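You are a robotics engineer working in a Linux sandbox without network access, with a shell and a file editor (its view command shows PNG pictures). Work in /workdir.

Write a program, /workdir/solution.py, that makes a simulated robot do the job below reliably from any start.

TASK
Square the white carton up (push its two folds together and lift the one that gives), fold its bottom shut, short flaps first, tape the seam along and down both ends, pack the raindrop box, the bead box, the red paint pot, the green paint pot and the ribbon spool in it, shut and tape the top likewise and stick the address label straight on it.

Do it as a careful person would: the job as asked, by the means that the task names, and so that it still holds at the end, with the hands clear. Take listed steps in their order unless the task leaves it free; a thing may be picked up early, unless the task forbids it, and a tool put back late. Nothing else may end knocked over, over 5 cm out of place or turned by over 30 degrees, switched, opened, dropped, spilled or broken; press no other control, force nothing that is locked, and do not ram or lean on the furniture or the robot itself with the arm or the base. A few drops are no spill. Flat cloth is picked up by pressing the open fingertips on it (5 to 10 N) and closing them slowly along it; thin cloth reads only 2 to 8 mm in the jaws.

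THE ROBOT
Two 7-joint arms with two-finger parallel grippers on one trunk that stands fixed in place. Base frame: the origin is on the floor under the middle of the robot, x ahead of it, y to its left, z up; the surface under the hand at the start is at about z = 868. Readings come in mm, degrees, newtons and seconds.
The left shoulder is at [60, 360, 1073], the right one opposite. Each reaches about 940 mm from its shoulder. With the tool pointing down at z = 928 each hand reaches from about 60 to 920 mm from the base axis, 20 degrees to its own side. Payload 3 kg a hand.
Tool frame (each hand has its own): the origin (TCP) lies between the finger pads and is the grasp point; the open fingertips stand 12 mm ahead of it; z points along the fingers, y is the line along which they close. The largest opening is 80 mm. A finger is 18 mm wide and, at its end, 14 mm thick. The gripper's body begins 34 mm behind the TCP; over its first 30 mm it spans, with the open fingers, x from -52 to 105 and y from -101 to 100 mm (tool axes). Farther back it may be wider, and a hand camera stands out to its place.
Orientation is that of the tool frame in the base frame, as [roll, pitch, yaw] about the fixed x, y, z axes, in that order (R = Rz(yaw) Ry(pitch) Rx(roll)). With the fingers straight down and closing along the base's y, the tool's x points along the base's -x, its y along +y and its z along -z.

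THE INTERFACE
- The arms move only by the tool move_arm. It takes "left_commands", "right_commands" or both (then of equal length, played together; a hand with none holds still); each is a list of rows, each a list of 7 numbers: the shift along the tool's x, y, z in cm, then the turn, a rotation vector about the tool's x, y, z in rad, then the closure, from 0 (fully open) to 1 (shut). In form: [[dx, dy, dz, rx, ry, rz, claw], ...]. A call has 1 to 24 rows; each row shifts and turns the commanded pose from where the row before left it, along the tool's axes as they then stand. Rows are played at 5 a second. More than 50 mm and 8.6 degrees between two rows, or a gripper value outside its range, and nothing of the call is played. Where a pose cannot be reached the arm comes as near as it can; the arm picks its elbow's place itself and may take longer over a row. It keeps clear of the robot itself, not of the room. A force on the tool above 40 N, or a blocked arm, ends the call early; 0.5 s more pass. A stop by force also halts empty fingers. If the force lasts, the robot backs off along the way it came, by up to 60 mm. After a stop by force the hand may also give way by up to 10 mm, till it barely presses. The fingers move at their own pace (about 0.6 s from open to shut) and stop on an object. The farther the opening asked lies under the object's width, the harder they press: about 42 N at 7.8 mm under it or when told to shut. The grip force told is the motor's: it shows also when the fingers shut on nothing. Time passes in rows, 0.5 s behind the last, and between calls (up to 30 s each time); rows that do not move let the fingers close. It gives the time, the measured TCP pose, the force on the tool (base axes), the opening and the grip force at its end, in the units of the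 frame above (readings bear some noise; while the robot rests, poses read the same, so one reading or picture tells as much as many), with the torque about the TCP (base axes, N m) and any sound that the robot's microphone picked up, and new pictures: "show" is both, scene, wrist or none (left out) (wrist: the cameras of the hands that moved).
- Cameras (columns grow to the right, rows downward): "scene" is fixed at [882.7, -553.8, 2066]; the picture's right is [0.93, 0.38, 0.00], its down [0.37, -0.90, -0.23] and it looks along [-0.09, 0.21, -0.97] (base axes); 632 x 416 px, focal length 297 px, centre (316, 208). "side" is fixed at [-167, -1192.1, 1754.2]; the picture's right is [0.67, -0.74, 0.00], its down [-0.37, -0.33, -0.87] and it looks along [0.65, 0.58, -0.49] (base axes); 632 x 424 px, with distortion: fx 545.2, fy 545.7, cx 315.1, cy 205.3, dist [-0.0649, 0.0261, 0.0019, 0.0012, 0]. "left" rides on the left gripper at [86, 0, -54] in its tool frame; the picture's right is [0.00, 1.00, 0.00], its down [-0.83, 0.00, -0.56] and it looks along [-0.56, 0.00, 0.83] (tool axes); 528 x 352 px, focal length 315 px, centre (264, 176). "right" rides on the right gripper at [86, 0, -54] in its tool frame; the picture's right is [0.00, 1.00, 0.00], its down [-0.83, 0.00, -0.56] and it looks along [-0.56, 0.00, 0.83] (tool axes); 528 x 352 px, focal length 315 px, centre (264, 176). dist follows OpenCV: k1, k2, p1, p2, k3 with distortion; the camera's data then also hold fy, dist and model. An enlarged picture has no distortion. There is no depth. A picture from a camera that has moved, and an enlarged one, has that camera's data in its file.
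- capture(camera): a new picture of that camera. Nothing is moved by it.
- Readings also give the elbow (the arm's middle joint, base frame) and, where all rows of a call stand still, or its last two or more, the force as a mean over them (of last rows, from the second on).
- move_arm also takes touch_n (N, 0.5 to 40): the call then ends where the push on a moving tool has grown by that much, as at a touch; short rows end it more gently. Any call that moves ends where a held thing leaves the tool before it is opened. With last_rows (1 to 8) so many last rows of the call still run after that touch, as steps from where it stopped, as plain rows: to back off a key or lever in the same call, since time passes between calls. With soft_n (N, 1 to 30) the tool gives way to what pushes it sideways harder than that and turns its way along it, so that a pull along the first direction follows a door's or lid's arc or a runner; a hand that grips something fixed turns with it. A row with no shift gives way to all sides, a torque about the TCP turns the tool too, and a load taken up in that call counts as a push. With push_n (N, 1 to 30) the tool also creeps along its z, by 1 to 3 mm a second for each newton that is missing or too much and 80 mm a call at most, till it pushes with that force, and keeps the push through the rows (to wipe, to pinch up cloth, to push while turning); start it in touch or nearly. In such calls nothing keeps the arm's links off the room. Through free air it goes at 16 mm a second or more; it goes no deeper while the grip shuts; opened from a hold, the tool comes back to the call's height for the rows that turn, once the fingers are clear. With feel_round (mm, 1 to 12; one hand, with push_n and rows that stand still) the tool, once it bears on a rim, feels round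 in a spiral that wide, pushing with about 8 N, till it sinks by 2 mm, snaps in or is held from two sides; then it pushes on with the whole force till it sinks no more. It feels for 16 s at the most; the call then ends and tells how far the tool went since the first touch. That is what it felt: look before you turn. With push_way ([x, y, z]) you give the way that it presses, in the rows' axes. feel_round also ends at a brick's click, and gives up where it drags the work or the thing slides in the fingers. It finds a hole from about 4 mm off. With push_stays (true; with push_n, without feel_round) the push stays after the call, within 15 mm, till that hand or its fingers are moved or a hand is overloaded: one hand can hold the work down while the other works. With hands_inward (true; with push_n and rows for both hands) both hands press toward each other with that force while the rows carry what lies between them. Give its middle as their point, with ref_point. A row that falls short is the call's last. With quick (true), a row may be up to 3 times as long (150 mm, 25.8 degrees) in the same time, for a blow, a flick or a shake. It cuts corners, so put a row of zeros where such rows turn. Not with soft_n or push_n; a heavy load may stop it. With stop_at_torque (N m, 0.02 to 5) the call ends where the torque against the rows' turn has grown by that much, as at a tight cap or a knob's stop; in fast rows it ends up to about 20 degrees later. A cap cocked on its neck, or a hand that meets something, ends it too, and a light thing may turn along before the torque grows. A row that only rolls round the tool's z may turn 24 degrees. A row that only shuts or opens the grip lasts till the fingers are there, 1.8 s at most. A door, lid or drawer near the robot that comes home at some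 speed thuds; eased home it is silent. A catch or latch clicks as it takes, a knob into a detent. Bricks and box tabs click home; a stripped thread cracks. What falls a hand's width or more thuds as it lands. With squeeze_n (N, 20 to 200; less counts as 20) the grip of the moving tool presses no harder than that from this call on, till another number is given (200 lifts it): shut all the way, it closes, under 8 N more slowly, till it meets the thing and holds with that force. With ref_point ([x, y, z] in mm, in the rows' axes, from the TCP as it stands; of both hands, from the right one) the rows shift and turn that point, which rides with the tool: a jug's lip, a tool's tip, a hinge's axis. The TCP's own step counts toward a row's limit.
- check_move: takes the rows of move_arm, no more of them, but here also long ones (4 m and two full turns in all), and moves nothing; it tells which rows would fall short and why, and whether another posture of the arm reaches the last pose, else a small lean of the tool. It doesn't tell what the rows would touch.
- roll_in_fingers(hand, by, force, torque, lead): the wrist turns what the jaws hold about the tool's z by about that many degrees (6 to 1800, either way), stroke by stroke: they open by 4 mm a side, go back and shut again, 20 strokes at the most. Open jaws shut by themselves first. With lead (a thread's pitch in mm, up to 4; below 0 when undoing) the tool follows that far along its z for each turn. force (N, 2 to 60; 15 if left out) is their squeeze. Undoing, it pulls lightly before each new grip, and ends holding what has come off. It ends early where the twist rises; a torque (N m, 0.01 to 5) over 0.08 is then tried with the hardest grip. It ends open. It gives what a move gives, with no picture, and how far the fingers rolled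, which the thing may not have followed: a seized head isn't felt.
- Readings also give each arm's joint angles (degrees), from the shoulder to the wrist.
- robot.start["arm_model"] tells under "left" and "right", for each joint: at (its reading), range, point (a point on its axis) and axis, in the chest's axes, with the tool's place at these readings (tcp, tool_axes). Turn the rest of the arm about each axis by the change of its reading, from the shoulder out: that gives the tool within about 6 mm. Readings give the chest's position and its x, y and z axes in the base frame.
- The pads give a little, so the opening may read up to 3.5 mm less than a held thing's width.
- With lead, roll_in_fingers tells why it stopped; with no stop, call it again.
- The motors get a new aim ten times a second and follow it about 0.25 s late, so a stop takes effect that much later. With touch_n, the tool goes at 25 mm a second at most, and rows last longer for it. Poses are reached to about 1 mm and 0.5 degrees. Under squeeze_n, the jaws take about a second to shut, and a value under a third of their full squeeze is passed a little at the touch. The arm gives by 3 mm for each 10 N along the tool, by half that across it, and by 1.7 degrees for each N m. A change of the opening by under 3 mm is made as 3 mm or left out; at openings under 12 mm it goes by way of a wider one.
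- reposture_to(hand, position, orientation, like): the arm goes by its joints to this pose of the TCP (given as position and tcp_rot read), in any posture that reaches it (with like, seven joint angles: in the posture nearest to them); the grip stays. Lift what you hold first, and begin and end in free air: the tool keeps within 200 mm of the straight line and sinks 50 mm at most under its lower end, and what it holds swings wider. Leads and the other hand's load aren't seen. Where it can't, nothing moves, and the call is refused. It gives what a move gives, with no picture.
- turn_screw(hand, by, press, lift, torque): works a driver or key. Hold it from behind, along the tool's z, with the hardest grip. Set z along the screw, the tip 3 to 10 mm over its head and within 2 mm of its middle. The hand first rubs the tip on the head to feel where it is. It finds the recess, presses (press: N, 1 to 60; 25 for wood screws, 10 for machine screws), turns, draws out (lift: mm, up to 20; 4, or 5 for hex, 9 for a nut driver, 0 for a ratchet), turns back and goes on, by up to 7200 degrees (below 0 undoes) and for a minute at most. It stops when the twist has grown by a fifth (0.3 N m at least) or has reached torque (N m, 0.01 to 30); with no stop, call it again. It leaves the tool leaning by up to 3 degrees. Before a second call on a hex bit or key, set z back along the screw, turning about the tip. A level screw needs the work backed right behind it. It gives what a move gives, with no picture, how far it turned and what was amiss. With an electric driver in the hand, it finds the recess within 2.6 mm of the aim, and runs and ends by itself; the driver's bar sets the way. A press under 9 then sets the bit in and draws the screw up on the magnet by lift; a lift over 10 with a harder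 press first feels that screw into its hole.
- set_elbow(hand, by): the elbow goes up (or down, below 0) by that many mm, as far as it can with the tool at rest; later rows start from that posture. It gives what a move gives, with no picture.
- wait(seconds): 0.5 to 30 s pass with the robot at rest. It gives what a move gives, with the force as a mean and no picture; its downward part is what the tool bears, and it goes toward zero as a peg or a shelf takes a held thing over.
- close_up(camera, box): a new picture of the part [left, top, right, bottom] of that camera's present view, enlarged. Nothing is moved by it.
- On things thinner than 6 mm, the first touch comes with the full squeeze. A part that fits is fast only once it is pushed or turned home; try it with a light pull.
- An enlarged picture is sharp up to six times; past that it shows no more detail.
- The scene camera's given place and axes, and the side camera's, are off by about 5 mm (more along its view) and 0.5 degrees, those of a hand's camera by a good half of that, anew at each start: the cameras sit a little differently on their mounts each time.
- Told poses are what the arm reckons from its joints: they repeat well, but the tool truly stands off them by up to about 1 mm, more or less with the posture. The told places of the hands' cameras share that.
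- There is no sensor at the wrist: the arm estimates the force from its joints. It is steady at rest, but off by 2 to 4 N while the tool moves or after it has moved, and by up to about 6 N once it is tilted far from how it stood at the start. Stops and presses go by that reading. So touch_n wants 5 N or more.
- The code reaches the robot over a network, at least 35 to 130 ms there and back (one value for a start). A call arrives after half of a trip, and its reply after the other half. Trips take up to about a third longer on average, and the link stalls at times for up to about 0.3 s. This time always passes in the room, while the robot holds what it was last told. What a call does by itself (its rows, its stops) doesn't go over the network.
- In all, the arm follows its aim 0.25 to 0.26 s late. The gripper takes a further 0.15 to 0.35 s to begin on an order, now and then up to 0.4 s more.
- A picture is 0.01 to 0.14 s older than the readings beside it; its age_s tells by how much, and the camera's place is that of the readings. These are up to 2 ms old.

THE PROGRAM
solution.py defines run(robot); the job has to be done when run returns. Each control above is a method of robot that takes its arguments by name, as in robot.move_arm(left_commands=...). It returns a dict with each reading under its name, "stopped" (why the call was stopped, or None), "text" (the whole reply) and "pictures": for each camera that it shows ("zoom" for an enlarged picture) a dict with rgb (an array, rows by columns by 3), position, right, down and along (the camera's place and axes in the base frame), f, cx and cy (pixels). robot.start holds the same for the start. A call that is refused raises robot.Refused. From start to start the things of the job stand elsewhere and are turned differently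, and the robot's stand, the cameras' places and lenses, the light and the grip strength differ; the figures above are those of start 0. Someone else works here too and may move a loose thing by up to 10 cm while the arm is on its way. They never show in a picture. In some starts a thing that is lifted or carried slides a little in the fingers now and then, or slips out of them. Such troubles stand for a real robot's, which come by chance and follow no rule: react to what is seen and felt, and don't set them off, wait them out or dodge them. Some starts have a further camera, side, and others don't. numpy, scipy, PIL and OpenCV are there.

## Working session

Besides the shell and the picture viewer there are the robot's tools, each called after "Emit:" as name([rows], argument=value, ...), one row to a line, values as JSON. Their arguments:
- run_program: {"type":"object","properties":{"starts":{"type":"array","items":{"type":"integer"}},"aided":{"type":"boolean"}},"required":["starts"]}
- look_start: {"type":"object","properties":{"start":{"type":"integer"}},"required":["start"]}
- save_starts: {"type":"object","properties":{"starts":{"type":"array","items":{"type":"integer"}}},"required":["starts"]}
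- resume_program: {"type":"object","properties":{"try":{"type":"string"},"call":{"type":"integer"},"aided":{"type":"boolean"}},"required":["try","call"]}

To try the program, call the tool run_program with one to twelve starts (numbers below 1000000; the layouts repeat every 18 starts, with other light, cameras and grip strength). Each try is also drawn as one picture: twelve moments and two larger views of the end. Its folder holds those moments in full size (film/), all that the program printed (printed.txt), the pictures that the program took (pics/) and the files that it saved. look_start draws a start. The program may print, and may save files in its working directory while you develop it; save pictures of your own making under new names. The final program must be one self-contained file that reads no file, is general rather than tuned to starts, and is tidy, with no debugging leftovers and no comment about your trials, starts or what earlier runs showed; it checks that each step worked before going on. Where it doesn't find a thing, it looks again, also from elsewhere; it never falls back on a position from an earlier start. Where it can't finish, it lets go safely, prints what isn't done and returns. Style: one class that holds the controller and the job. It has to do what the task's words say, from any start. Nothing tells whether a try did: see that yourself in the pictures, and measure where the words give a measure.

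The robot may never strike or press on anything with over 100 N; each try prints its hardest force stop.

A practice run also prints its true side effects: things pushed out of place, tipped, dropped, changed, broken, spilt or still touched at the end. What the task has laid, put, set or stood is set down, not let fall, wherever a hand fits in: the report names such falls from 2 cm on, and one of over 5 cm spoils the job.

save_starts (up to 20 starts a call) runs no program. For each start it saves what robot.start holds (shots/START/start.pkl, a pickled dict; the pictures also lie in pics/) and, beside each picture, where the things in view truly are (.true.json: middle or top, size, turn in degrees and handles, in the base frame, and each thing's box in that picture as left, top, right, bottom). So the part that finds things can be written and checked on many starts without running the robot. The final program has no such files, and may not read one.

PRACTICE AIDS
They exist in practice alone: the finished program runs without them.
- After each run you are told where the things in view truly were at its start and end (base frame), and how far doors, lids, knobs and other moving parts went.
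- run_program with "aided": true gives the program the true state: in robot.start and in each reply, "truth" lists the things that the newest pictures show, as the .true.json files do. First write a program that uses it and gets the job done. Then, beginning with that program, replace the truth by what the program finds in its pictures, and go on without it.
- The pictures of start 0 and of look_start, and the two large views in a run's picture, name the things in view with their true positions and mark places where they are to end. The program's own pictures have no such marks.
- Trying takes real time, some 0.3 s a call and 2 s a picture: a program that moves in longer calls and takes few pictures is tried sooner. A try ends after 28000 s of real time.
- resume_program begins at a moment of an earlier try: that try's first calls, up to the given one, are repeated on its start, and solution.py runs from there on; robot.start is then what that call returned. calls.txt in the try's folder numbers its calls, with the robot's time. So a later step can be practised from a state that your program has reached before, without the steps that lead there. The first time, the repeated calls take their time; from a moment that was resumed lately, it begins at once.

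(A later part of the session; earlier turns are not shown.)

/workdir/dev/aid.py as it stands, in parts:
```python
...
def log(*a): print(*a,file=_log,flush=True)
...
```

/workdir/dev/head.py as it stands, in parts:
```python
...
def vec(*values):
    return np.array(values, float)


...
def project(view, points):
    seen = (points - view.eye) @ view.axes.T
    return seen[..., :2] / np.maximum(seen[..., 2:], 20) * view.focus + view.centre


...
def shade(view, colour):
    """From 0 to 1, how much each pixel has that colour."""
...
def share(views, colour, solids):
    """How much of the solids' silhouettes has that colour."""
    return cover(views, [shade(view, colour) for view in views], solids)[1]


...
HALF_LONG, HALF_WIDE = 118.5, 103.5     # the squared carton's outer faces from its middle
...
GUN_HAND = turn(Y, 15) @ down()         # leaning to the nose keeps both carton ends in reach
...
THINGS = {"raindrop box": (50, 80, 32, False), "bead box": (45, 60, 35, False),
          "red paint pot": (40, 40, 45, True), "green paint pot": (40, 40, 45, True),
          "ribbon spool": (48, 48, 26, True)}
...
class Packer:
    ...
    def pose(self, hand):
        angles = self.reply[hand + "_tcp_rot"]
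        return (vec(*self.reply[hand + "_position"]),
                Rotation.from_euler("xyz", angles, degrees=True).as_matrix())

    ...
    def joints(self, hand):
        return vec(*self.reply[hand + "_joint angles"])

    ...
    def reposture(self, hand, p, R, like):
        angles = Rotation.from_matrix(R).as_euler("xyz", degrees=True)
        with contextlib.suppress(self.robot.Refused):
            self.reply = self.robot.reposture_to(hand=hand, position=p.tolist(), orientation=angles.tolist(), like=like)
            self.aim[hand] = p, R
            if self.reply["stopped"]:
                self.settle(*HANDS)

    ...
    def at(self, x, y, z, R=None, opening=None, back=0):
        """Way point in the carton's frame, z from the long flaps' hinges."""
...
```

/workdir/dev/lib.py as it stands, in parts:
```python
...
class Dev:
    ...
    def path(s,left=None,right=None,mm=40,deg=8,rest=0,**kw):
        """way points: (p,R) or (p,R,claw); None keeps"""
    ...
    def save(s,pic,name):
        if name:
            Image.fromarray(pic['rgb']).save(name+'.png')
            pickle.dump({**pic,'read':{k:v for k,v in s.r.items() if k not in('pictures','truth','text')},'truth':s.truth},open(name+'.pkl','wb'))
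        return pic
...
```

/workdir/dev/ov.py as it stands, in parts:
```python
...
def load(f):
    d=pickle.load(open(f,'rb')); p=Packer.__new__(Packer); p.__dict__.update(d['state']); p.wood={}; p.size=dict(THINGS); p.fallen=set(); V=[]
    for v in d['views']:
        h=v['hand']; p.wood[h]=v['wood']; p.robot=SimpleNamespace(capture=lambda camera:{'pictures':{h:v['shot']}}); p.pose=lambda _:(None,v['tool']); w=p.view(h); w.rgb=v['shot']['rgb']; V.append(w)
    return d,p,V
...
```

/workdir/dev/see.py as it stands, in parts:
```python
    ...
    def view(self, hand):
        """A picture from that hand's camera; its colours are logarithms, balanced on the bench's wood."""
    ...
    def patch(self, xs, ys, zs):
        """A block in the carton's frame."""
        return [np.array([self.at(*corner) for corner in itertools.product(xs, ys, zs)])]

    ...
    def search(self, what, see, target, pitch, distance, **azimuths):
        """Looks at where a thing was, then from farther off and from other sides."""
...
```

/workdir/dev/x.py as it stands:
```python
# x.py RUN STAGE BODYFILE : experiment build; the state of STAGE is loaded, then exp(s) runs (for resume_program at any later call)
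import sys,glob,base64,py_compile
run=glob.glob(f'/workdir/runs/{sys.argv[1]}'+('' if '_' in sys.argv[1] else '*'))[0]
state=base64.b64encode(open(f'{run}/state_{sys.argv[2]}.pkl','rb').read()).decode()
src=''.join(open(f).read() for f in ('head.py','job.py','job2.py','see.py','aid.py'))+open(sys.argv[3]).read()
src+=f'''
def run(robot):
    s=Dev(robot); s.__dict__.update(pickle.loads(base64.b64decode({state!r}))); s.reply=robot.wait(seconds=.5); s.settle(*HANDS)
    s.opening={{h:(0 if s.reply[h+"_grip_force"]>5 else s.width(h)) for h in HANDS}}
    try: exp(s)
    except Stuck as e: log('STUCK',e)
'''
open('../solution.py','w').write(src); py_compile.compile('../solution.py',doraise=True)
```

```bash
cd /workdir/dev; ./G 104_start2000 tape2 | cut -d'|' -f1 | grep -v 'feel\|roll_on_top\|search' | cut -c1-150 | sed -n '7,75p'; ls ../runs/104_start2000/*.png ../runs/104_start3004/*.png | tr '\n' ' '; grep '^edge' ../runs/104_start2000/log.txt
```

```text
1128 hold_flaps.press L[485 -202 992] F[0 3 6] w51 
1129 hold_flaps.press L[485 -203 980] F[0 2 7] w50 
SEE gun 1 [-0.6 -2. 0.3] (array([617.4, -716. ]), 11.3)
1142 take_gun.reposture R[555 -728 1124] F[-2 -2 -4] w80 q[-62 14 30 93 -10 77 -41] e[164 -470 1362] 
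1144 take_gun.take_gun R[578 -741 958] F[-2 -1 -1] w52 
STAYED red [4.2 -0.7 -0.5] 0.87
1147 take_gun.take_gun R[579 -741 898] F[-1 -3 -1] w52 
1149 take_gun.jaws R[578 -741 898] F[-1 -3 -1] w29 
1150 take_gun.take_gun R[593 -738 898] F[-3 -2 -2] w29 
1152 take_gun.jaws R[593 -738 898] F[-3 -2 0] w22 
GUN taken tilt 0 nominal 0.1 d [-93.1 -17.2 -0.2] grip 20.1
1157 attempt.roll_tape R[440 -490 1030] F[1 -6 -3] w22 q[-58 24 25 110 28 119 -7] e[192 -511 1331] 
NOTE moved red tape gun [249. 304. 34.] to [725. -179. 1049.] tilt 82 hands [253 122]
1162 attempt.roll_tape R[683 -165 1164] F[2 -8 -4] w25 q[-30 39 38 89 73 98 43] e[300 -444 1277] 
NOTE moved red tape gun [22. 14. -18.] to [747. -165. 1031.] tilt 82 hands [271 114]
1164 attempt.roll_tape R[707 -156 1138] F[0 -4 -4] w22 q[-27 43 36 84 72 95 51] e[318 -439 1257] STOP stopped in row 5 (right hand): the force on the 
NOTE setback stopped in row 5 (right hand): the force on the tool passed its limit at 41 N (the readings are from after the stop); the commanded pose 
1165 tape.put_gun_back R[700 -159 1141] F[4 -4 -4] w22 
NOTE moved red tape gun [-8. 0. 28.] to [735. -163. 1063.] tilt 85 hands [268 115]
1166 tape.put_gun_back R[681 -162 1165] F[1 -4 -5] w22 
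NOTE moved red tape gun [-48. -167. 6.] to [687. -330. 1069.] tilt 85 hands [255 115]
1168 tape.put_gun_back R[622 -321 1164] F[3 -3 -5] w22 
NOTE moved red tape gun [-91. -136. -52.] to [596. -466. 1017.] tilt 87 hands [287 115]
1170 tape.put_gun_back R[505 -447 1086] F[2 -4 -4] w22 
NOTE moved red tape gun [-46. -24. -27.] to [550. -490. 990.] tilt 66 hands [293 115]
1172 tape.put_gun_back R[441 -490 1028] F[0 -3 2] w27 
NOTE moved red tape gun [18. -32. -7.] to [568. -522. 983.] tilt 56 hands [328 114]
1173 tape.put_gun_back R[459 -521 1018] F[-1 -1 1] w25 
NOTE moved red tape gun [20. -28. -7.] to [588. -550. 976.] tilt 49 hands [361 114]
1175 tape.put_gun_back R[478 -552 1005] F[1 -2 -1] w24 
NOTE moved red tape gun [20. -29. -11.] to [608. -579. 965.] tilt 39 hands [395 114]
1176 tape.put_gun_back R[497 -583 992] F[0 -2 -4] w22 
NOTE moved red tape gun [19. -22. -10.] to [627. -601. 955.] tilt 32 hands [422 114]
1177 tape.put_gun_back R[515 -614 976] F[-1 -3 -2] w22 
NOTE moved red tape gun [18. -22. -12.] to [645. -623. 943.] tilt 25 hands [450 114]
1178 tape.put_gun_back R[534 -645 958] F[1 -2 -5] w22 
NOTE moved red tape gun [18. -24. -14.] to [663. -647. 929.] tilt 17 hands [480 114]
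1179 tape.put_gun_back R[552 -676 940] F[-2 -2 -3] w22 
NOTE moved red tape gun [16. -28. -3.] to [679. -675. 926.] tilt 8 hands [512 114]
1180 tape.put_gun_back R[570 -708 919] F[-7 -1 -3] w22 
NOTE moved red tape gun [12. -23. -5.] to [691. -698. 921.] tilt 12 hands [538 113]
1181 tape.put_gun_back R[588 -739 897] F[-6 0 -3] w22 
NOTE moved red tape gun [-30. -7. -24.] to [661. -705. 897.] tilt 0 hands [537 143]
1185 tape.put_gun_back R[588 -738 1016] F[-2 -2 -2] w52 
1186 tape L[484 -203 1056] F[0 2 1] w48 
1189 park.rise R[587 -739 1158] F[-1 -2 -1] w52 
1196 park.reposture R[380 -480 1230] F[-1 0 -1] w52 q[-13 -38 -4 131 -3 87 -17] e[-72 -335 1371] 
SEE carton 2 [0.9 1.8 0.8] (array([560. , -141.8]), 42.8)
SKEW 0.9 [] C[491 -68 915] y42 t90 bb90 rb90 fb90 lb90 lw90 lt88 ft52 bt52 rt88
SEE carton 2 [1. 2.3 0.9] (array([560. , -141.2]), 42.9)
SKEW 0.8 [] C[491 -68 915] y42 t90 bb90 rb90 fb90 lb90 lw90 lt88 ft52 bt52 rt88
SEE carton 2 [1. 1.8 0.7] (array([560.1, -141.8]), 42.7)
SKEW 1.3 [54.1 80.7] C[491 -68 915] y42 t90 bb90 rb90 fb90 lb90 lw90 lt88 ft52 bt52 rt88
NOTE moved carton leaflet [25. -7. 0.] to [914. -757. 1001.] tilt 0 hands [1366 381]
SEE gun 1 [0.5 -1.8 0.7] (array([661.5, -706.8]), 4.7)
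SEE gun 1 [-0.5 -1.7 0.5] (array([660.5, -706.7]), 4.5)
1226 attempt.hold_flaps L[639 80 1206] F[0 0 -1] w80 q[6 17 24 76 -7 87 30] e[223 307 1351] 
1228 attempt.hold_flaps L[494 -196 1097] F[-1 0 0] w80 q[35 25 28 87 -44 69 91] e[200 211 1328] 
1231 hold_flaps.press L[494 -197 1029] F[0 1 1] w80 
1232 hold_flaps.press L[495 -198 1012] F[0 1 5] w62 
1233 hold_flaps.press L[494 -198 992] F[1 1 6] w50 
1234 hold_flaps.press L[494 -197 980] F[1 2 7] w50 
SEE gun 1 [-0.8 -2. 0.4] (array([660.2, -707. ]), 4.4)
1246 take_gun.reposture R[596 -712 1125] F[1 0 -4] w80 q[-58 19 31 86 -12 80 -30] e[188 -485 1346] 
1248 take_gun.take_gun R[619 -727 958] F[0 -3 -2] w52 
STAYED red [11.6 -0.4 -0.3] 0.83
1251 take_gun.take_gun R[618 -727 898] F[-1 -1 -1] w52 
1253 take_gun.jaws R[619 -727 898] F[-1 -1 -2] w29 
1255 take_gun.take_gun R[633 -726 898] F[-3 0 -2] w29 
../runs/104_start2000/a0167_setback.png ../runs/104_start2000/a0614_tapedfar.png ../runs/104_start2000/a0614_tapednear.png ../runs/104_start2000/a1164_setback.png ../runs/104_start2000/a1381_tapedfar.png ../runs/104_start2000/a1381_tapednear.png ../runs/104_start2000/a1443_stuck.png ../runs/104_start2000/film.png ../runs/104_start3004/a0699_tapedfar.png ../runs/104_start3004/a0699_tapednear.png ../runs/104_start3004/a0918_setback.png ../runs/104_start3004/a1406_tapedfar.png ../runs/104_start3004/a1406_tapednear.png ../runs/104_start3004/a1569_tapedfar.png ../runs/104_start3004/a1569_tapednear.png ../runs/104_start3004/a1728_tapedfar.png ../runs/104_start3004/a1728_tapednear.png ../runs/104_start3004/a1888_tapedfar.png ../runs/104_start3004/a1888_tapednear.png ../runs/104_start3004/a1895_stuck.png ../runs/104_start3004/film.png edge 420.0 321.0 station (array([ 574., -190.,  868.]), 10.6) square [ 520.  -242.1  868. ] pack [ 532.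 -175.  868.] mount {'left': array([-1.3,  3.4,  1.1]), 'right': array([ 0.8,  1.8, -1. ])}
```

```bash
cd /workdir/runs; python3 - <<'EOF'
from PIL import Image
import glob,pickle,numpy as np
rows=[]
for r,k in (('104_start1009',0),('104_start2000',1),('104_start3001',0)):
    fs=sorted(glob.glob(f'{r}/v*_guntaken.pkl')); f=fs[k]; n=int(f.split('/v')[1][:3])
    rows.append([f]+[x for x in sorted(glob.glob(f'{r}/v*_gun[ft][ao][rp].pkl')) if int(x.split('/v')[1][:3])>n][:2])
W,H=440,293
im=Image.new('RGB',(W*3,H*len(rows)))
for j,f in enumerate(rows):
    for i,x in enumerate(f): im.paste(Image.fromarray(pickle.load(open(x,'rb'))['views'][0]['shot']['rgb']).resize((W,H)),(i*W,j*H))
im.save('/workdir/pics/s.png')
im=Image.new('RGB',(W*3,H))
for i,x in enumerate(('104_start3004/a0699_tapednear.png','104_start3004/a1406_tapednear.png','104_start3004/a1406_tapedfar.png')): im.paste(Image.open(x).resize((W,H)),(i*W,0))
im.save('/workdir/pics/s2.png')
EOF
```

```text
(no output)
```

View /workdir/pics/s.png

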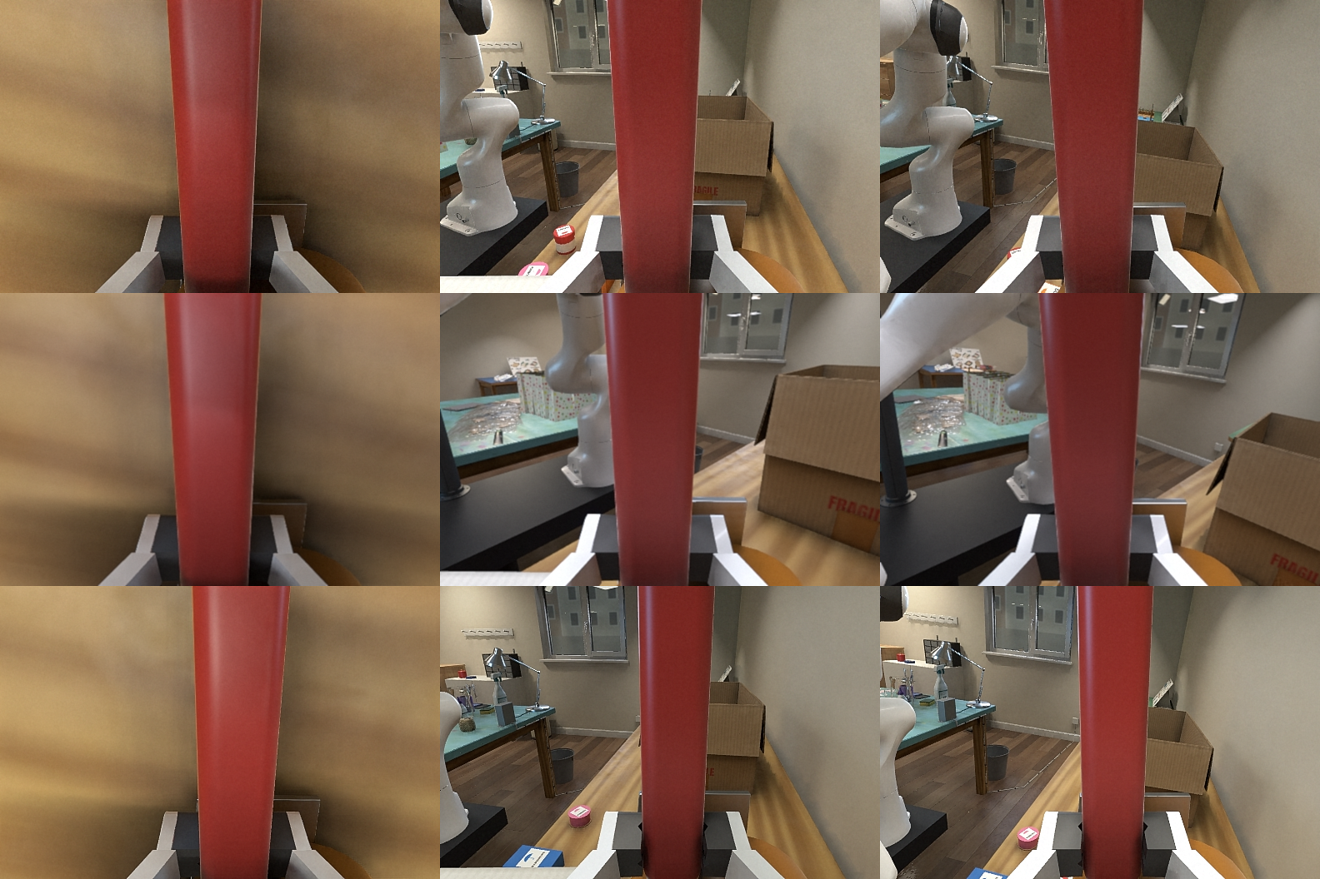

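View /workdir/pics/s2.png

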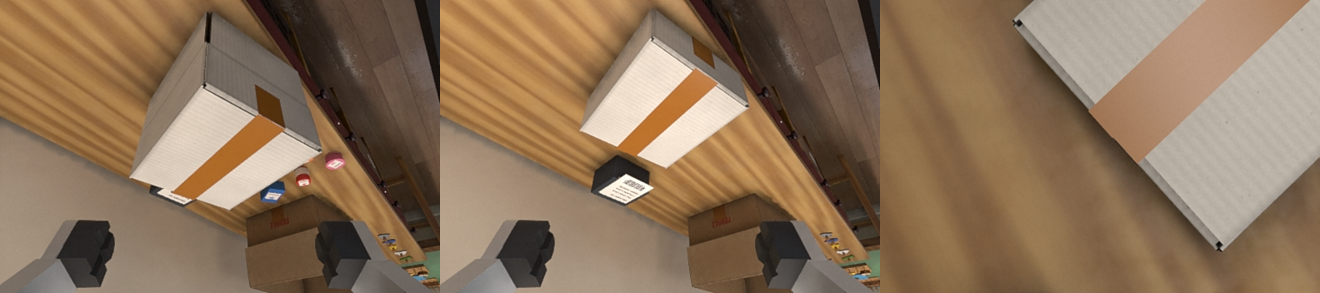

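```bash
cd /workdir/dev; ls *.py | tr '\n' ' '; grep -l 'def load' *.py; cat > off.py <<'EOF'
# offline access to dumped views
import pickle,glob,sys,numpy as np
from types import SimpleNamespace
exec(''.join(open('/workdir/dev/'+f).read() for f in ('head.py','job.py','job2.py','see.py')))
from PIL import Image
np.set_printoptions(precision=2,suppress=True,linewidth=170)
def load(f):
    d=pickle.load(open(f,'rb')); s=Packer.__new__(Packer); s.__dict__.update(d['state']); s.size=dict(THINGS); s.fallen=set(); s.wood={}; V=[]
    for v in d['views']:
        s.wood[v['hand']]=v['wood']; s.robot=SimpleNamespace(capture=lambda camera,v=v:{'pictures':{camera:v['shot']}}); s.pose=lambda h,v=v:(None,v['tool'])
        w=s.view(v['hand']); w.rgb=v['shot']['rgb']; V.append(w)
    s.views=V; return s,V,d
EOF
cat > /tmp/t.py <<'EOF'
import sys; sys.path.insert(0,'/workdir/dev')
from off import *
fs=sorted(glob.glob('/workdir/runs/10[04]_*/v*_tape.pkl')+glob.glob('/workdir/runs/09*/v*_tape.pkl'))
for f in fs:
    s,V,d=load(f)
    P=[s.patch((x,x+50),(-10,10),(2,)) for x in(-100,-50,0,50)]
    a=np.array([[share([v],'tape',p) for p in P] for v in V]); e=share(V[1:],'tape',s.patch((-HALF_LONG,),(-10,10),(-40,-20)))
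    if a.min()<.85 or e<.8: print(f[14:],a[0],a[1],round(e,2))
print(len(fs))
s,V,d=load(sorted(glob.glob('/workdir/runs/104_start3004/v*_tape.pkl'))[1]); Image.fromarray(np.hstack([v.rgb for v in V])).save('/workdir/pics/s.png')
EOF
python3 /tmp/t.py
```

```text
aid.py b.py cap.py e1.py e10.py e11.py e12.py e13.py e14.py e15.py e16.py e17.py e18.py e19.py e2.py e20.py e20h.py e21.py e22.py e23.py e24.py e25.py e3.py e4.py e5.py e6.py e7.py e8.py e9.py final.py g3.py g4.py g5.py g6.py g7.py g8.py g9.py gs.py gs2.py gun.py gunmeas.py handview.py head.py job.py job2.py kin.py lib.py maps.py ov.py pv.py see.py sheet.py st.py stages.py sub.py t1.py t2.py v1.py v10.py v11.py v12.py v13.py v2.py v3.py v4.py v5.py v6.py v7.py v8.py v9.py w1.py w1b.py w2.py w3.py w4.py w5.py x.py ov.py
v1.py
104_start2002/v068_tape.pkl [1. 1. 1. 1.] [1. 1. 1. 1.] 0.52
104_start3004/v069_tape.pkl [1. 1. 1. 1.] [1. 1. 1. 1.] 0.19
104_start3004/v079_tape.pkl [1. 1. 1. 1.] [1. 1. 1. 1.] 0.16
104_start3004/v089_tape.pkl [1. 1. 1. 1.] [1. 1. 1. 1.] 0.09
104_start3004/v099_tape.pkl [1. 1. 1. 1.] [1. 1. 1. 1.] 0.07
40
```

View /workdir/pics/s.png

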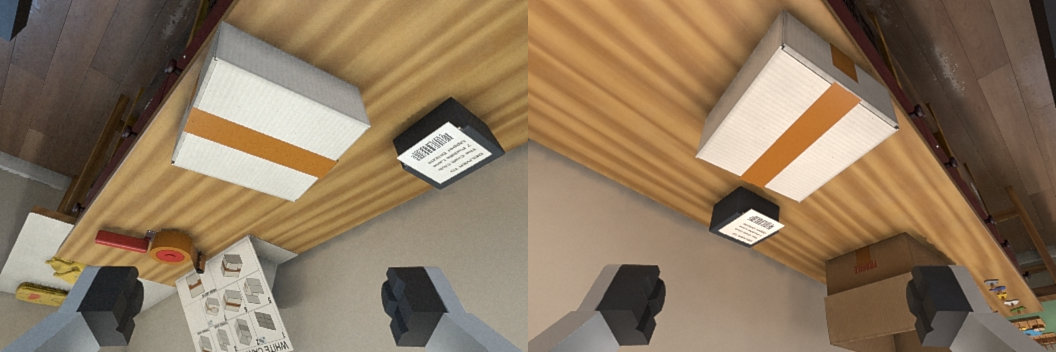

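```bash
cd /workdir/dev; cat > /tmp/t.py <<'EOF'
import sys; sys.path.insert(0,'/workdir/dev')
from off import *
out=[]
for f in ('104_start3004/v069_tape.pkl','104_start2002/v068_tape.pkl',sorted(glob.glob('/workdir/runs/104_start2008/v*_tape.pkl'))[1][14:]):
    s,V,d=load('/workdir/runs/'+f); v=V[1]
    c=project(v,s.at(-HALF_LONG,0,-30)).astype(int); K=6
    im=cv2.resize(np.ascontiguousarray(np.pad(v.rgb,((50,50),(50,50),(0,0)))[c[1]+15:c[1]+85,c[0]+15:c[0]+85]),None,fx=K,fy=K,interpolation=cv2.INTER_CUBIC)
    for P,col in ((s.patch((-HALF_LONG,),(-10,10),(-40,-20))[0],(0,255,0)),(s.patch((-HALF_LONG,),(-103,103),(-s.top,2))[0],(0,0,255))):
        q=((project(v,P)-c+35.5)*K).astype(np.int32); cv2.polylines(im,[cv2.convexHull(q)],True,col,1)
    out.append(im); print(s.carton,s.mount)
Image.fromarray(np.hstack(out)).save('/workdir/pics/s.png')
EOF
python3 /tmp/t.py; ./G 104_start3004 tape2 | cut -d'|' -f1 | grep 'SEE carton\|meet_end\|heard' | sed -n '14,40p' | cut -c1-120
```

```text
(array([ 553.17, -232.83,  868.  ]), np.float64(12.731628679261204)) {'left': array([-0.24,  0.48, -0.68]), 'right': array([-1.72,  1.92, -0.17])}
(array([ 557.  , -223.84,  868.  ]), np.float64(11.72007168894164)) {'left': array([ 1.65,  1.06, -1.46]), 'right': array([ 3.09, -1.6 ,  1.15])}
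(array([ 577.21, -179.53,  868.  ]), np.float64(13.478219007000185)) {'left': array([ 2.7 , -2.24, -1.87]), 'right': array([-3.62, -2.21,  1.52])}
1355 meet_end.feel R[285 -295 1054] F[3 -3 -5] w26 
1361 attempt.roll_tape R[318 -287 1096] F[3 -2 -8] w22 q[-57 -8 29 154 58 128 13] e[107 -359 1396] heard=snap 
SEE carton 2 [-0.7 0.3 -0.3] (array([553.2, -232.8]), 12.7)
SEE carton 2 [-0.2 0.3 -0.2] (array([553.7, -232.8]), 12.8)
1466 start_tape.meet_end R[723 -195 1078] F[2 -1 -8] w22 
1473 meet_end.feel R[713 -198 1079] F[7 0 -10] w22 heard=rip 
1474 start_tape.start_tape R[708 -200 1111] F[9 0 -10] w22 heard=rip, snap, rip 
1476 start_tape.start_tape R[704 -199 1138] F[10 0 -8] w22 heard=rip 
1484 roll_tape.feel R[671 -207 1154] F[1 -3 -1] w22 heard=rip 
1486 roll_on_top.roll_on_top R[649 -212 1154] F[3 -1 2] w22 heard=rip 
1487 roll_on_top.roll_on_top R[620 -218 1154] F[4 -1 4] w22 heard=rip 
1489 roll_on_top.roll_on_top R[586 -226 1154] F[2 -2 0] w22 heard=rip 
1490 roll_on_top.roll_on_top R[547 -236 1154] F[4 -1 -1] w22 heard=rip 
1503 roll_on_top.roll_on_top R[542 -236 1154] F[3 -2 0] w22 heard=rip 
1504 roll_on_top.roll_on_top R[512 -243 1154] F[6 -1 1] w22 heard=rip 
1505 roll_on_top.roll_on_top R[483 -250 1154] F[3 -1 0] w22 heard=rip 
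1507 roll_on_top.roll_on_top R[460 -255 1154] F[4 0 5] w22 heard=rip 
1516 roll_tape.meet_end R[280 -296 1054] F[7 0 1] w25 
1518 meet_end.feel R[284 -295 1054] F[2 -1 -5] w25 
1523 attempt.roll_tape R[335 -284 1058] F[0 -1 -10] w22 q[-46 1 22 148 53 121 -16] e[142 -399 1387] heard=snap, rip 
1525 attempt.roll_tape R[318 -287 1097] F[3 0 -8] w22 q[-48 -8 19 154 58 127 14] e[102 -365 1397] heard=snap 
SEE carton 2 [-1.1 0.1 -0.2] (array([551.8, -234.9]), 12.8)
SEE carton 2 [-1.1 0.1 -0.4] (array([551.8, -235. ]), 12.6)
1626 start_tape.meet_end R[721 -198 1078] F[1 -2 -7] w22 
1632 meet_end.feel R[711 -200 1079] F[6 -1 -8] w22 heard=rip 
1634 start_tape.start_tape R[707 -200 1111] F[9 1 -8] w22 heard=snap, rip 
1635 start_tape.start_tape R[702 -202 1136] F[10 -1 -10] w22 heard=rip 
```

View /workdir/pics/s.png

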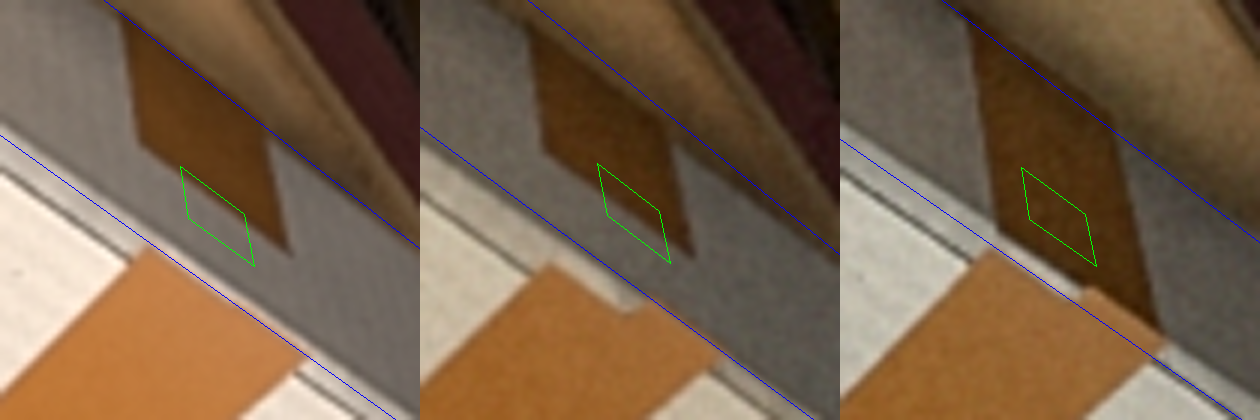

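```bash
cd /workdir/dev; for r in 3004 2002 2008; do echo "# $r"; awk '/^== tape2/,/^== label/' ../runs/104_start$r/log.txt | cut -d'|' -f1 | sed 's/  */ /g;s/\[ /[/g' | awk '/roll_on_top.roll_on_top/{n++} n>=9 && !/^OFF|^GUN/{print; if(/put_gun_back/) exit}' | cut -c1-140; done; grep -h '^edge' ../runs/104_start{3004,2002,2008}/log.txt | cut -c1-80
```

```text
# 3004
1342 roll_on_top.roll_on_top R[460 -256 1154] F[4 -1 2] w22 heard=rip 
1343 attempt.roll_tape R[450 -258 1158] F[2 -3 -7] w22 q[-53 0 36 137 76 122 37] e[138 -384 1389] 
1345 swivel.reposture R[450 -258 1158] F[3 -2 -8] w22 q[-53 0 36 137 76 122 37] e[137 -383 1389] 
1350 attempt.roll_tape R[279 -296 1067] F[5 -1 3] w25 q[-53 -8 26 154 46 125 -40] e[105 -360 1396] 
1351 roll_tape.meet_end R[279 -296 1055] F[8 0 3] w26 
1352 meet_end.feel R[281 -296 1055] F[6 -1 0] w26 
1353 meet_end.feel R[282 -295 1054] F[5 -3 -2] w26 
1354 meet_end.feel R[284 -295 1053] F[5 -3 -4] w26 
1355 meet_end.feel R[285 -295 1054] F[3 -3 -5] w26 
1356 attempt.roll_tape R[292 -293 1011] F[6 -2 -7] w26 q[-51 3 27 152 43 114 -44] e[147 -409 1384] 
1360 attempt.roll_tape R[335 -284 1058] F[1 -3 -10] w22 q[-50 1 27 148 53 120 -16] e[142 -399 1387] 
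1361 attempt.roll_tape R[318 -287 1096] F[3 -2 -8] w22 q[-57 -8 29 154 58 128 13] e[107 -359 1396] heard=snap 
1362 tape.put_gun_back R[318 -287 1096] F[2 -2 -8] w22 
# 2002
1281 roll_on_top.roll_on_top R[463 -245 1154] F[-1 1 4] w22 heard=rip 
1282 attempt.roll_tape R[454 -248 1158] F[-1 1 -6] w22 q[-52 0 36 137 78 121 37] e[137 -381 1390] 
1284 swivel.reposture R[454 -247 1159] F[-1 0 -6] w22 q[-52 0 36 137 78 121 37] e[137 -380 1390] 
1289 attempt.roll_tape R[283 -284 1066] F[2 0 2] w24 q[-52 -9 26 154 48 124 -40] e[103 -355 1397] 
1290 roll_tape.meet_end R[283 -284 1055] F[5 2 1] w25 
1291 meet_end.feel R[285 -284 1054] F[3 2 -1] w25 
1292 meet_end.feel R[286 -283 1054] F[2 1 -2] w25 
1292 meet_end.feel R[286 -283 1054] F[1 -1 -3] w25 
1293 meet_end.feel R[288 -283 1053] F[0 0 -4] w25 
1295 attempt.roll_tape R[296 -281 1011] F[-1 -1 -4] w23 q[-50 2 27 153 46 113 -44] e[145 -403 1385] 
1298 attempt.roll_tape R[338 -272 1058] F[0 0 -6] w22 q[-48 1 27 149 55 120 -16] e[140 -394 1388] 
1299 attempt.roll_tape R[321 -275 1097] F[-1 3 -5] w22 q[-56 -9 29 155 61 127 14] e[103 -351 1397] heard=snap 
1300 tape.put_gun_back R[321 -275 1097] F[0 2 -5] w22 
# 2008
1171 roll_on_top.roll_on_top R[480 -202 1153] F[1 0 1] w22 heard=rip 
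1172 attempt.roll_tape R[470 -206 1156] F[0 0 -5] w22 q[-40 1 30 136 82 116 38] e[146 -378 1388] 
1174 swivel.reposture R[470 -205 1158] F[-1 0 -5] w22 q[-40 0 30 135 82 116 38] e[145 -377 1388] 
1179 attempt.roll_tape R[299 -243 1065] F[-1 0 -4] w22 q[-40 -8 23 155 55 120 -38] e[101 -352 1397] 
1180 roll_tape.meet_end R[299 -243 1053] F[-1 0 -4] w22 
1181 meet_end.feel R[301 -243 1052] F[-1 -1 -5] w22 
1182 meet_end.feel R[302 -242 1053] F[-1 -1 -6] w22 
1182 meet_end.feel R[303 -243 1053] F[-1 0 -5] w22 
1183 meet_end.feel R[304 -242 1053] F[-2 0 -5] w22 
1184 meet_end.feel R[306 -241 1053] F[-2 0 -4] w22 
1185 meet_end.feel R[308 -241 1053] F[-2 -1 -5] w22 
1185 meet_end.feel R[308 -241 1053] F[-4 -2 -6] w22 
1186 meet_end.feel R[309 -241 1053] F[-7 -4 -3] w22 heard=rip 
1188 attempt.roll_tape R[314 -239 1012] F[-12 -4 -1] w22 q[-39 4 24 152 53 111 -41] e[157 -395 1383] heard=rip, snap, rip 
1191 attempt.roll_tape R[355 -230 1058] F[-2 0 -5] w22 q[-38 1 23 148 62 117 -14] e[148 -387 1386] 
1192 attempt.roll_tape R[338 -234 1097] F[-1 0 -5] w22 q[-39 -8 21 155 68 123 16] e[101 -356 1397] heard=snap 
1193 tape.put_gun_back R[338 -234 1096] F[0 0 -5] w22 
edge 422.0 270.0 station (array([ 558., -235.,  868.]), 10.399999999999999) squa
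edge 422.0 273.0 station (array([ 562., -225.,  868.]), 10.4) square [ 522.  -21
edge 424.0 324.0 station (array([ 578., -185.,  868.]), 10.399999999999999) squa
```

```bash
cd /workdir/runs; for d in 084_* 09[5-9]_* 100_* 104_*; do [ -f $d/log.txt ] || continue; cut -d'|' -f1 $d/log.txt | grep -v '^OFF\|^GUN' | sed 's/  */ /g;s/\[ /[/g' | grep -B1 -A1 'swivel.rep' | python3 -c "
import sys,re
L=[l for l in sys.stdin if l.strip()!='--']
for i in range(0,len(L),3):
    q=[re.search(r'q\[([^]]*)\]',l).group(1).split()[:3] for l in L[i:i+3]]; m=re.search(r'R(\[[^]]*\]) F(\[[^]]*\]) (w\d+)',L[i+2])
    print('$d'[:3],'$d'[9:],*[','.join(x) for x in q],*m.groups())
"; done
```

```text
096 1009 -32,-6,18 -12,-6,-1 -10,-18,-13 [299 -279 1162] [-2 2 -4] w23
096 1009 -44,-7,29 -8,-6,-5 -10,-19,-13 [298 -280 1164] [-2 0 -4] w23
096 1009 -33,-6,19 -12,-6,-1 -9,-18,-13 [299 -279 1163] [-2 1 -5] w23
097 1009 -34,-7,19 -8,-7,-5 -10,-19,-13 [297 -279 1164] [-2 0 -5] w22
100 1009 -42,-1,30 -42,-1,30 -42,-9,21 [286 -260 1065] [-1 0 -5] w22
100 1011 -42,-2,25 -22,-2,6 -24,-9,-1 [270 -284 1065] [3 -2 -4] w22
100 1020 -50,-1,50 -22,-1,22 -22,-16,18 [365 -159 1162] [-2 -1 -2] w22
100 2000 -47,-1,36 -47,0,36 -46,-10,28 [291 -247 1065] [2 -4 -3] w23
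100 2000 -49,-1,37 -22,-1,11 -23,-9,5 [291 -249 1065] [1 -2 -5] w22
100 2002 -50,0,34 -50,0,34 -50,-9,25 [286 -279 1066] [5 2 -1] w22
100 2002 -50,-1,34 -30,-1,14 -31,-9,7 [285 -276 1065] [0 -1 -5] w22
100 2003 -36,-1,22 -15,-1,2 -18,-9,-4 [269 -272 1064] [-1 1 -3] w22
100 2005 -46,-6,42 -9,-4,7 -10,-19,2 [336 -184 1163] [-1 5 -1] w22
100 2005 -47,6,47 -11,4,10 -12,-5,7 [346 -172 1065] [-1 5 -1] w22
100 2008 -51,0,41 -51,0,41 -50,-10,33 [297 -243 1065] [0 0 -5] w22
100 2008 -49,2,39 -32,1,22 -33,-7,16 [303 -248 1064] [0 1 -4] w22
100 2009 -46,-4,43 -11,-4,9 -9,-18,1 [346 -183 1162] [0 0 -6] w22
100 2009 -46,5,46 -11,3,11 -12,-7,8 [337 -169 1066] [1 0 -6] w22
100 2009 -46,5,46 -12,3,11 -13,-6,9 [336 -172 1064] [0 0 -6] w22
100 2011 -51,-2,54 -23,-1,27 -23,-18,21 [350 -145 1164] [3 4 -5] w22
104 1009 -26,0,14 -26,0,14 -27,-9,7 [290 -254 1065] [0 0 -4] w22
104 1011 -43,-1,26 -20,-1,2 -22,-9,-4 [270 -293 1065] [3 -3 -4] w22
104 2002 -52,0,36 -52,0,36 -52,-9,26 [283 -284 1066] [2 0 2] w24
104 2008 -40,1,30 -40,0,30 -40,-8,23 [299 -243 1065] [-1 0 -4] w22
104 2009 -46,-6,43 -8,-4,6 -9,-19,3 [343 -174 1163] [1 0 -6] w22
104 2009 -45,6,45 -11,4,10 -12,-6,7 [339 -173 1065] [0 0 -6] w22
104 3001 -48,-6,51 -11,-4,15 -11,-20,11 [339 -134 1163] [-1 0 -4] w22
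104 3004 -53,0,36 -53,0,36 -53,-8,26 [279 -296 1067] [5 -1 3] w25
104 3004 -48,0,31 -48,0,31 -49,-8,22 [280 -296 1067] [8 -1 2] w24
104 3004 -54,0,36 -54,0,36 -54,-8,26 [278 -297 1067] [7 2 2] w25
104 3004 -48,-1,30 -48,-1,30 -49,-8,21 [276 -298 1067] [7 0 4] w25
```

```bash
cd /workdir/dev; awk '$2>1341 && $2<1347' ../runs/104_start3004/calls.txt; cat > /tmp/x1.py <<'EOF'

def exp(s):
    s.reply=s.robot.wait(seconds=.5); p,R=s.pose('right'); q0=s.joints('right')
    def go(tag,like,dp=0*Z):
        t=s.time; s.reposture('right',p+dp,R,list(map(float,like))); log('##',tag,s.joints('right').round(),round(s.time-t,1),s.reply['text'][s.reply['text'].rfind('right_elbow'):].replace('\n',' ')[40:200])
    log('##',q0.round())
    for by in (45,45,30,20,60,75):
        go(f'by{by}',q0+vec(by,0,-by,0,0,0,0))
        if abs(s.joints('right')[0]-q0[0])>5: go('back',q0)
    for q2 in (-6,6):
        go(f'q2 {q2}',q0+vec(45,q2,-45,0,0,0,0))
        if abs(s.joints('right')[0]-q0[0])>5: go('back',q0)
    go('up',q0+vec(45,0,-45,0,0,0,0),5*Z)
    if abs(s.joints('right')[0]-q0[0])>5: go('back',q0)
    go('wrist',q0+vec(45,0,-45,0,15,-8,12))
EOF
python3 x.py 104_start3004 tape2 /tmp/x1.py
```

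```text
815 1341.8 s move_arm
816 1342.8 s move_arm
817 1345.2 s reposture_to
```

Emit:
resume_program(try="104_start3004", call=816, aided=true)

```text
start 3004: the program ran to its end; ended at 1365 s after 12 calls; force stops 0; side effects: order carton front top is still touched; order gun is still touched; picture: runs/105_start3004/film.png
truly, at the start (base frame, mm): white carton middle [659.0, -290.0, 870.0], turned -108.0 degrees; raindrop box middle [674.0, 168.0, 884.0], turned -52.0 degrees; white carton inside top [622.0, -278.0, 971.0], turned -108.0 degrees; bead box middle [566.0, 32.0, 885.0], turned 126.0 degrees; red paint pot middle [486.0, -194.0, 890.0], turned -109.0 degrees; green paint pot middle [567.0, -48.0, 890.0], turned -76.0 degrees; ribbon spool middle [653.0, -52.0, 881.0], turned -156.0 degrees; address label middle [805.0, -77.0, 943.0], turned -84.0 degrees; white carton back bottom flap middle [506.0, -451.0, 881.0], turned to 0.0 degrees (shut 90.0, open 0.0); white carton right bottom flap middle [505.0, -466.0, 873.0], turned to -0.0 degrees (shut 90.0, open 0.0); white carton left bottom flap middle [576.0, -247.0, 877.0], turned to 0.0 degrees (shut 90.0, open 0.0); white carton front bottom flap middle [568.0, -261.0, 870.0], turned to 0.0 degrees (shut 90.0, open 0.0); white carton back wall middle [598.0, -480.0, 881.0], turned to 178.0 degrees (shut 90.0, open 0.0); white carton right wall middle [593.0, -495.0, 873.0], turned to 2.0 degrees (shut 90.0, open 0.0); white carton left wall middle [664.0, -276.0, 877.0], turned to 2.0 degrees (shut 90.0, open 0.0)
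truly, at the end (base frame, mm): white carton middle [531.0, -135.0, 915.0], turned 13.0 degrees; raindrop box middle [568.0, -290.0, 891.0], turned -167.0 degrees; white carton inside top [554.0, -234.0, 876.0], turned 13.0 degrees; bead box middle [539.0, -161.0, 892.0], turned -78.0 degrees; red paint pot middle [576.0, -220.0, 897.0], turned 44.0 degrees; green paint pot middle [527.0, -228.0, 897.0], turned 42.0 degrees; ribbon spool middle [564.0, -272.0, 920.0], turned 113.0 degrees; address label middle [805.0, -77.0, 943.0], turned -84.0 degrees; white carton front top flap middle [542.0, -184.0, 961.0], turned to 90.2 degrees (shut 90.0, open 0.0); red tape gun middle [470.0, -252.0, 1124.0], turned 15.0 degrees; white carton left top flap middle [489.0, -248.0, 957.0], turned to 89.9 degrees (shut 90.0, open 0.0); white carton right top flap middle [619.0, -219.0, 957.0], turned to 89.9 degrees (shut 90.0, open 0.0); white carton front bottom flap middle [542.0, -184.0, 870.0], turned to 90.0 degrees (shut 90.0, open 0.0); white carton back top flap middle [566.0, -284.0, 961.0], turned to 90.0 degrees (shut 90.0, open 0.0); white carton left bottom flap middle [490.0, -248.0, 873.0], turned to 89.8 degrees (shut 90.0, open 0.0); white carton right bottom flap middle [619.0, -219.0, 873.0], turned to 89.8 degrees (shut 90.0, open 0.0)
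truly, parts that move: white carton back bottom flap turns from 90 (shut) to 0 (open) degrees: 0 at the start, -23.2 to 90.2 on the way, 90 at the end; white carton right bottom flap turns from 90 (shut) to 0 (open) degrees: -0 at the start, -1.5 to 105.3 on the way, 89.8 at the end; white carton left bottom flap turns from 90 (shut) to 0 (open) degrees: 0 at the start, -0.2 to 106.7 on the way, 89.8 at the end; white carton front bottom flap turns from 90 (shut) to 0 (open) degrees: 0 at the start, -22.3 to 90.2 on the way, 90 at the end; white carton back wall turns from 90 (shut) to 0 (open) degrees: 178 at the start, 79.5 to 178 on the way, 90.3 at the end; white carton right wall turns from 90 (shut) to 0 (open) degrees: 2 at the start, 2 to 100.5 on the way, 89.7 at the end; white carton left wall turns from 90 (shut) to 0 (open) degrees: 2 at the start, 2 to 100.5 on the way, 89.7 at the end; third bench drawer slides from 0 (shut) to 360 (open) mm: 0 at the start, 0 to 0 on the way, 0 at the end
```

```bash
cd /workdir/runs; grep '##' $(ls -d * | tail -1)/log.txt | cut -c1-220
```

```text
## [-54.  -0.  36. 137.  77. 123.  37.]
## by45 [-54.  -0.  36. 137.  77. 123.  37.] 2.2 st position: [-0.4, 0.4, 1072.9] chest axes: [[1.0, 0.0, 0.0005], [0.0, 1.0, -0.0002], [-0.0005, 0.0002, 1.0]]
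## by45 [-54.  -0.  36. 137.  77. 123.  37.] 2.1 st position: [-0.4, 0.4, 1072.9] chest axes: [[1.0, 0.0, 0.0005], [0.0, 1.0, -0.0002], [-0.0005, 0.0002, 1.0]]
## by30 [-54.  -0.  36. 137.  77. 123.  37.] 1.6 st position: [-0.4, 0.4, 1072.9] chest axes: [[1.0, 0.0, 0.0005], [0.0, 1.0, -0.0002], [-0.0005, 0.0002, 1.0]]
## by20 [-54.  -0.  36. 137.  77. 123.  37.] 1.4 st position: [-0.4, 0.4, 1072.9] chest axes: [[1.0, 0.0, 0.0005], [0.0, 1.0, -0.0002], [-0.0005, 0.0002, 1.0]]
## by60 [-54.  -0.  36. 137.  77. 123.  37.] 2.5 st position: [-0.4, 0.4, 1072.9] chest axes: [[1.0, 0.0, 0.0005], [0.0, 1.0, -0.0002], [-0.0005, 0.0002, 1.0]]
## by75 [-54.  -0.  36. 137.  77. 123.  37.] 2.8 st position: [-0.4, 0.4, 1072.9] chest axes: [[1.0, 0.0, 0.0005], [0.0, 1.0, -0.0002], [-0.0005, 0.0002, 1.0]]
## q2 -6 [-54.  -0.  36. 137.  77. 123.  37.] 2.0 st position: [-0.4, 0.4, 1072.9] chest axes: [[1.0, 0.0, 0.0005], [0.0, 1.0, -0.0002], [-0.0005, 0.0002, 1.0]]
## q2 6 [-54.  -0.  36. 137.  77. 123.  37.] 2.0 st position: [-0.4, 0.4, 1072.9] chest axes: [[1.0, 0.0, 0.0005], [0.0, 1.0, -0.0002], [-0.0005, 0.0002, 1.0]]
## up [-54.  -1.  36. 137.  77. 123.  38.] 2.0 st position: [-0.3, 0.3, 1072.9] chest axes: [[1.0, 0.0, 0.0005], [0.0, 1.0, -0.0001], [-0.0005, 0.0001, 1.0]]
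## wrist [-54.  -0.  36. 137.  77. 123.  37.] 1.8 st position: [-0.3, 0.4, 1072.9] chest axes: [[1.0, 0.0, 0.0005], [0.0, 1.0, -0.0002], [-0.0005, 0.0002, 1.0]]
```

```bash
cd /workdir/runs; for d in 104_start{1009,1011,2008,2009,3001}; do echo "# $d"; cut -d'|' -f1 $d/log.txt | grep 'heard.*\(rip\|snap\)\|^== tape' | sed 's/  */ /g;s/\[ /[/g' | python3 -c "
import sys,re
o=''
for l in sys.stdin:
    if l.startswith('=='): o+='\n'; continue
    w=l.split()[1].split('.')[1]; h=l.split('heard=')[1].strip().replace(', ','+'); z=re.search(r'R\[([^]]*)\]',l).group(1).split()[2]
    if w=='roll_on_top' and h=='rip': o+='.'
    else: o+=f' {w[:5]}@{z}:{h}'
print(o.strip())"; done
```

```text
# 104_start1009
start@1209:rip start@1235:rip feel@1255:rip....... feel@1152:rip roll_@1111:rip roll_@1196:snap
 feel@1079:rip start@1110:snap+rip start@1136:rip feel@1157:rip....... feel@1053:rip roll_@1012:rip+snap+rip roll_@1097:snap
# 104_start1011
start@1208:rip start@1235:rip feel@1252:rip....... feel@1152:rip roll_@1110:rip roll_@1195:snap
 feel@1079:rip start@1110:snap+rip start@1137:rip feel@1154:rip........ feel@1053:rip roll_@1012:rip+snap+rip roll_@1096:snap
# 104_start2008
start@1209:rip start@1234:rip feel@1252:rip....... feel@1150:rip roll_@1108:rip roll_@1194:snap
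 feel@1078:rip start@1110:snap+rip start@1135:rip feel@1153:rip....... feel@1053:rip roll_@1012:rip+snap+rip roll_@1097:snap
# 104_start2009
start@1208:rip start@1235:rip feel@1254:rip....... feel@1151:rip roll_@1109:rip roll_@1195:snap
 feel@1078:rip start@1110:snap+rip start@1136:rip feel@1154:rip...... feel@1054:rip roll_@1011:rip+snap+rip roll_@1096:snap
# 104_start3001
start@1208:rip start@1235:rip feel@1256:rip...... feel@1152:rip roll_@1109:rip roll_@1195:snap
 feel@1079:rip start@1110:snap+rip start@1136:rip feel@1154:rip.... roll_@1154:rip... feel@1052:rip roll_@1011:rip+snap+rip roll_@1097:snap
```

```bash
cd /workdir/dev; cat > /tmp/t.py <<'EOF'
import sys; sys.path.insert(0,'/workdir/dev')
from off import *
def width(v):
    cols=np.flatnonzero(shade(v,'red')[:30,170:360].mean(axis=0)>.5)
    return np.ptp(cols)+1 if len(cols) else 1, shade(v,'red')[:30,170:360].sum()/30
for r in sorted(glob.glob('/workdir/runs/104_*')):
    o=r[-4:]
    for f in sorted(glob.glob(r+'/v*_gun[tf]*.pkl')):
        s,V,d=load(f); t,(p,R),g=d['args']; w=width(V[0]); c=(R@GUN_HAND.T).T@(vec(*t['centre'])-p)
        if 'taken' in f: w0=w; c0=c; o+=f'\n   ref {w[0]} {w[1]:.0f}:'
        else: o+=f" [{t['tilt']-90} {34*math.log(w[0]/w0[0]):.1f} {34*math.log(w[1]/w0[1]):.1f} s{c[0]-c0[0]:.0f}]"
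    print(o)
for f in sorted(glob.glob('/workdir/runs/10[04]_*/v*_tape.pkl')):
    s,V,d=load(f); print(f[23:27],round(share(V[1:],'tape',s.patch((-HALF_LONG,),(-10,10),(-42,-4))),2),end='; ')
EOF
python3 /tmp/t.py
```

```text
1009
   ref 109 81: [0 -0.3 6.9 s0] [2 1.8 11.8 s3] [2 1.8 11.6 s3]
   ref 107 81: [0 -0.3 9.1 s1] [3 2.5 12.0 s4] [4 2.7 8.5 s4]
1011
   ref 118 84: [0 -0.6 6.5 s1] [1 0.0 7.3 s1] [1 0.3 8.6 s1]
   ref 118 80: [0 -0.3 11.2 s1] [1 0.3 12.1 s2] [1 0.6 7.1 s1]
2000
   ref 114 97: [0 -0.3 1.2 s1] [2 1.7 7.1 s3] [2 1.7 7.1 s2]
   ref 113 97:
   ref 114 89: [1 0.3 5.5 s-1] [3 2.0 7.5 s1] [3 1.5 7.3 s1]
2002
   ref 116 103: [0 -0.3 3.1 s-1] [1 0.9 5.0 s1] [2 1.4 2.6 s0]
   ref 114 103: [0 -0.3 3.1 s-0] [2 1.5 4.9 s1] [2 1.5 -0.8 s1]
2008
   ref 120 108: [0 0.3 -0.2 s-1] [0 1.1 3.9 s1] [0 1.1 2.3 s-0]
   ref 121 106: [1 -0.6 1.3 s0] [1 0.8 4.2 s1] [1 0.8 1.4 s0]
2009
   ref 114 92: [0 -0.6 -0.9 s-0] [2 0.9 1.5 s2] [2 1.5 7.2 s2]
   ref 115 94: [0 -0.6 0.5 s-1] [3 1.4 3.2 s1] [3 1.4 4.7 s1]
3001
   ref 113 102: [-4 -8.9 -12.1 s3] [-5 -8.9 -9.0 s3] [-5 -8.5 -8.6 s3]
   ref 114 103: [1 -0.6 -2.4 s0] [2 0.3 -1.3 s0] [2 1.2 2.0 s1]
3004
   ref 118 89: [0 0.0 5.6 s2] [0 0.0 8.0 s1] [0 0.0 7.5 s2]
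   ref 118 90: [0 -0.3 5.6 s0] [0 0.0 8.9 s1] [0 0.0 4.0 s1]
   ref 119 95: [0 -0.3 4.6 s1] [1 0.3 8.1 s2] [1 0.6 3.4 s1]
   ref 119 91: [1 -0.3 5.9 s1] [1 0.3 9.5 s1] [1 0.6 4.7 s1]
   ref 119 95: [0 -0.3 3.7 s0] [0 0.0 7.6 s1] [0 0.0 2.6 s1]
1009 1.0; 1009 0.99; 1011 1.0; 1011 0.98; 1020 1.0; 1020 0.96; 2000 1.0; 2000 0.99; 2002 1.0; 2002 0.99; 2003 1.0; 2003 0.97; 2005 1.0; 2005 0.99; 2008 0.99; 2008 0.95; 2009 1.0; 2009 0.99; 2011 1.0; 2011 0.99; 1009 1.0; 1009 0.99; 1011 1.0; 1011 0.98; 2000 1.0; 2000 0.99; 2002 1.0; 2002 0.31; 2008 1.0; 2008 0.9; 2009 1.0; 2009 0.99; 3001 1.0; 3001 0.99; 3004 1.0; 3004 0.15; 3004 0.13; 3004 0.1; 3004 0.09; 
```

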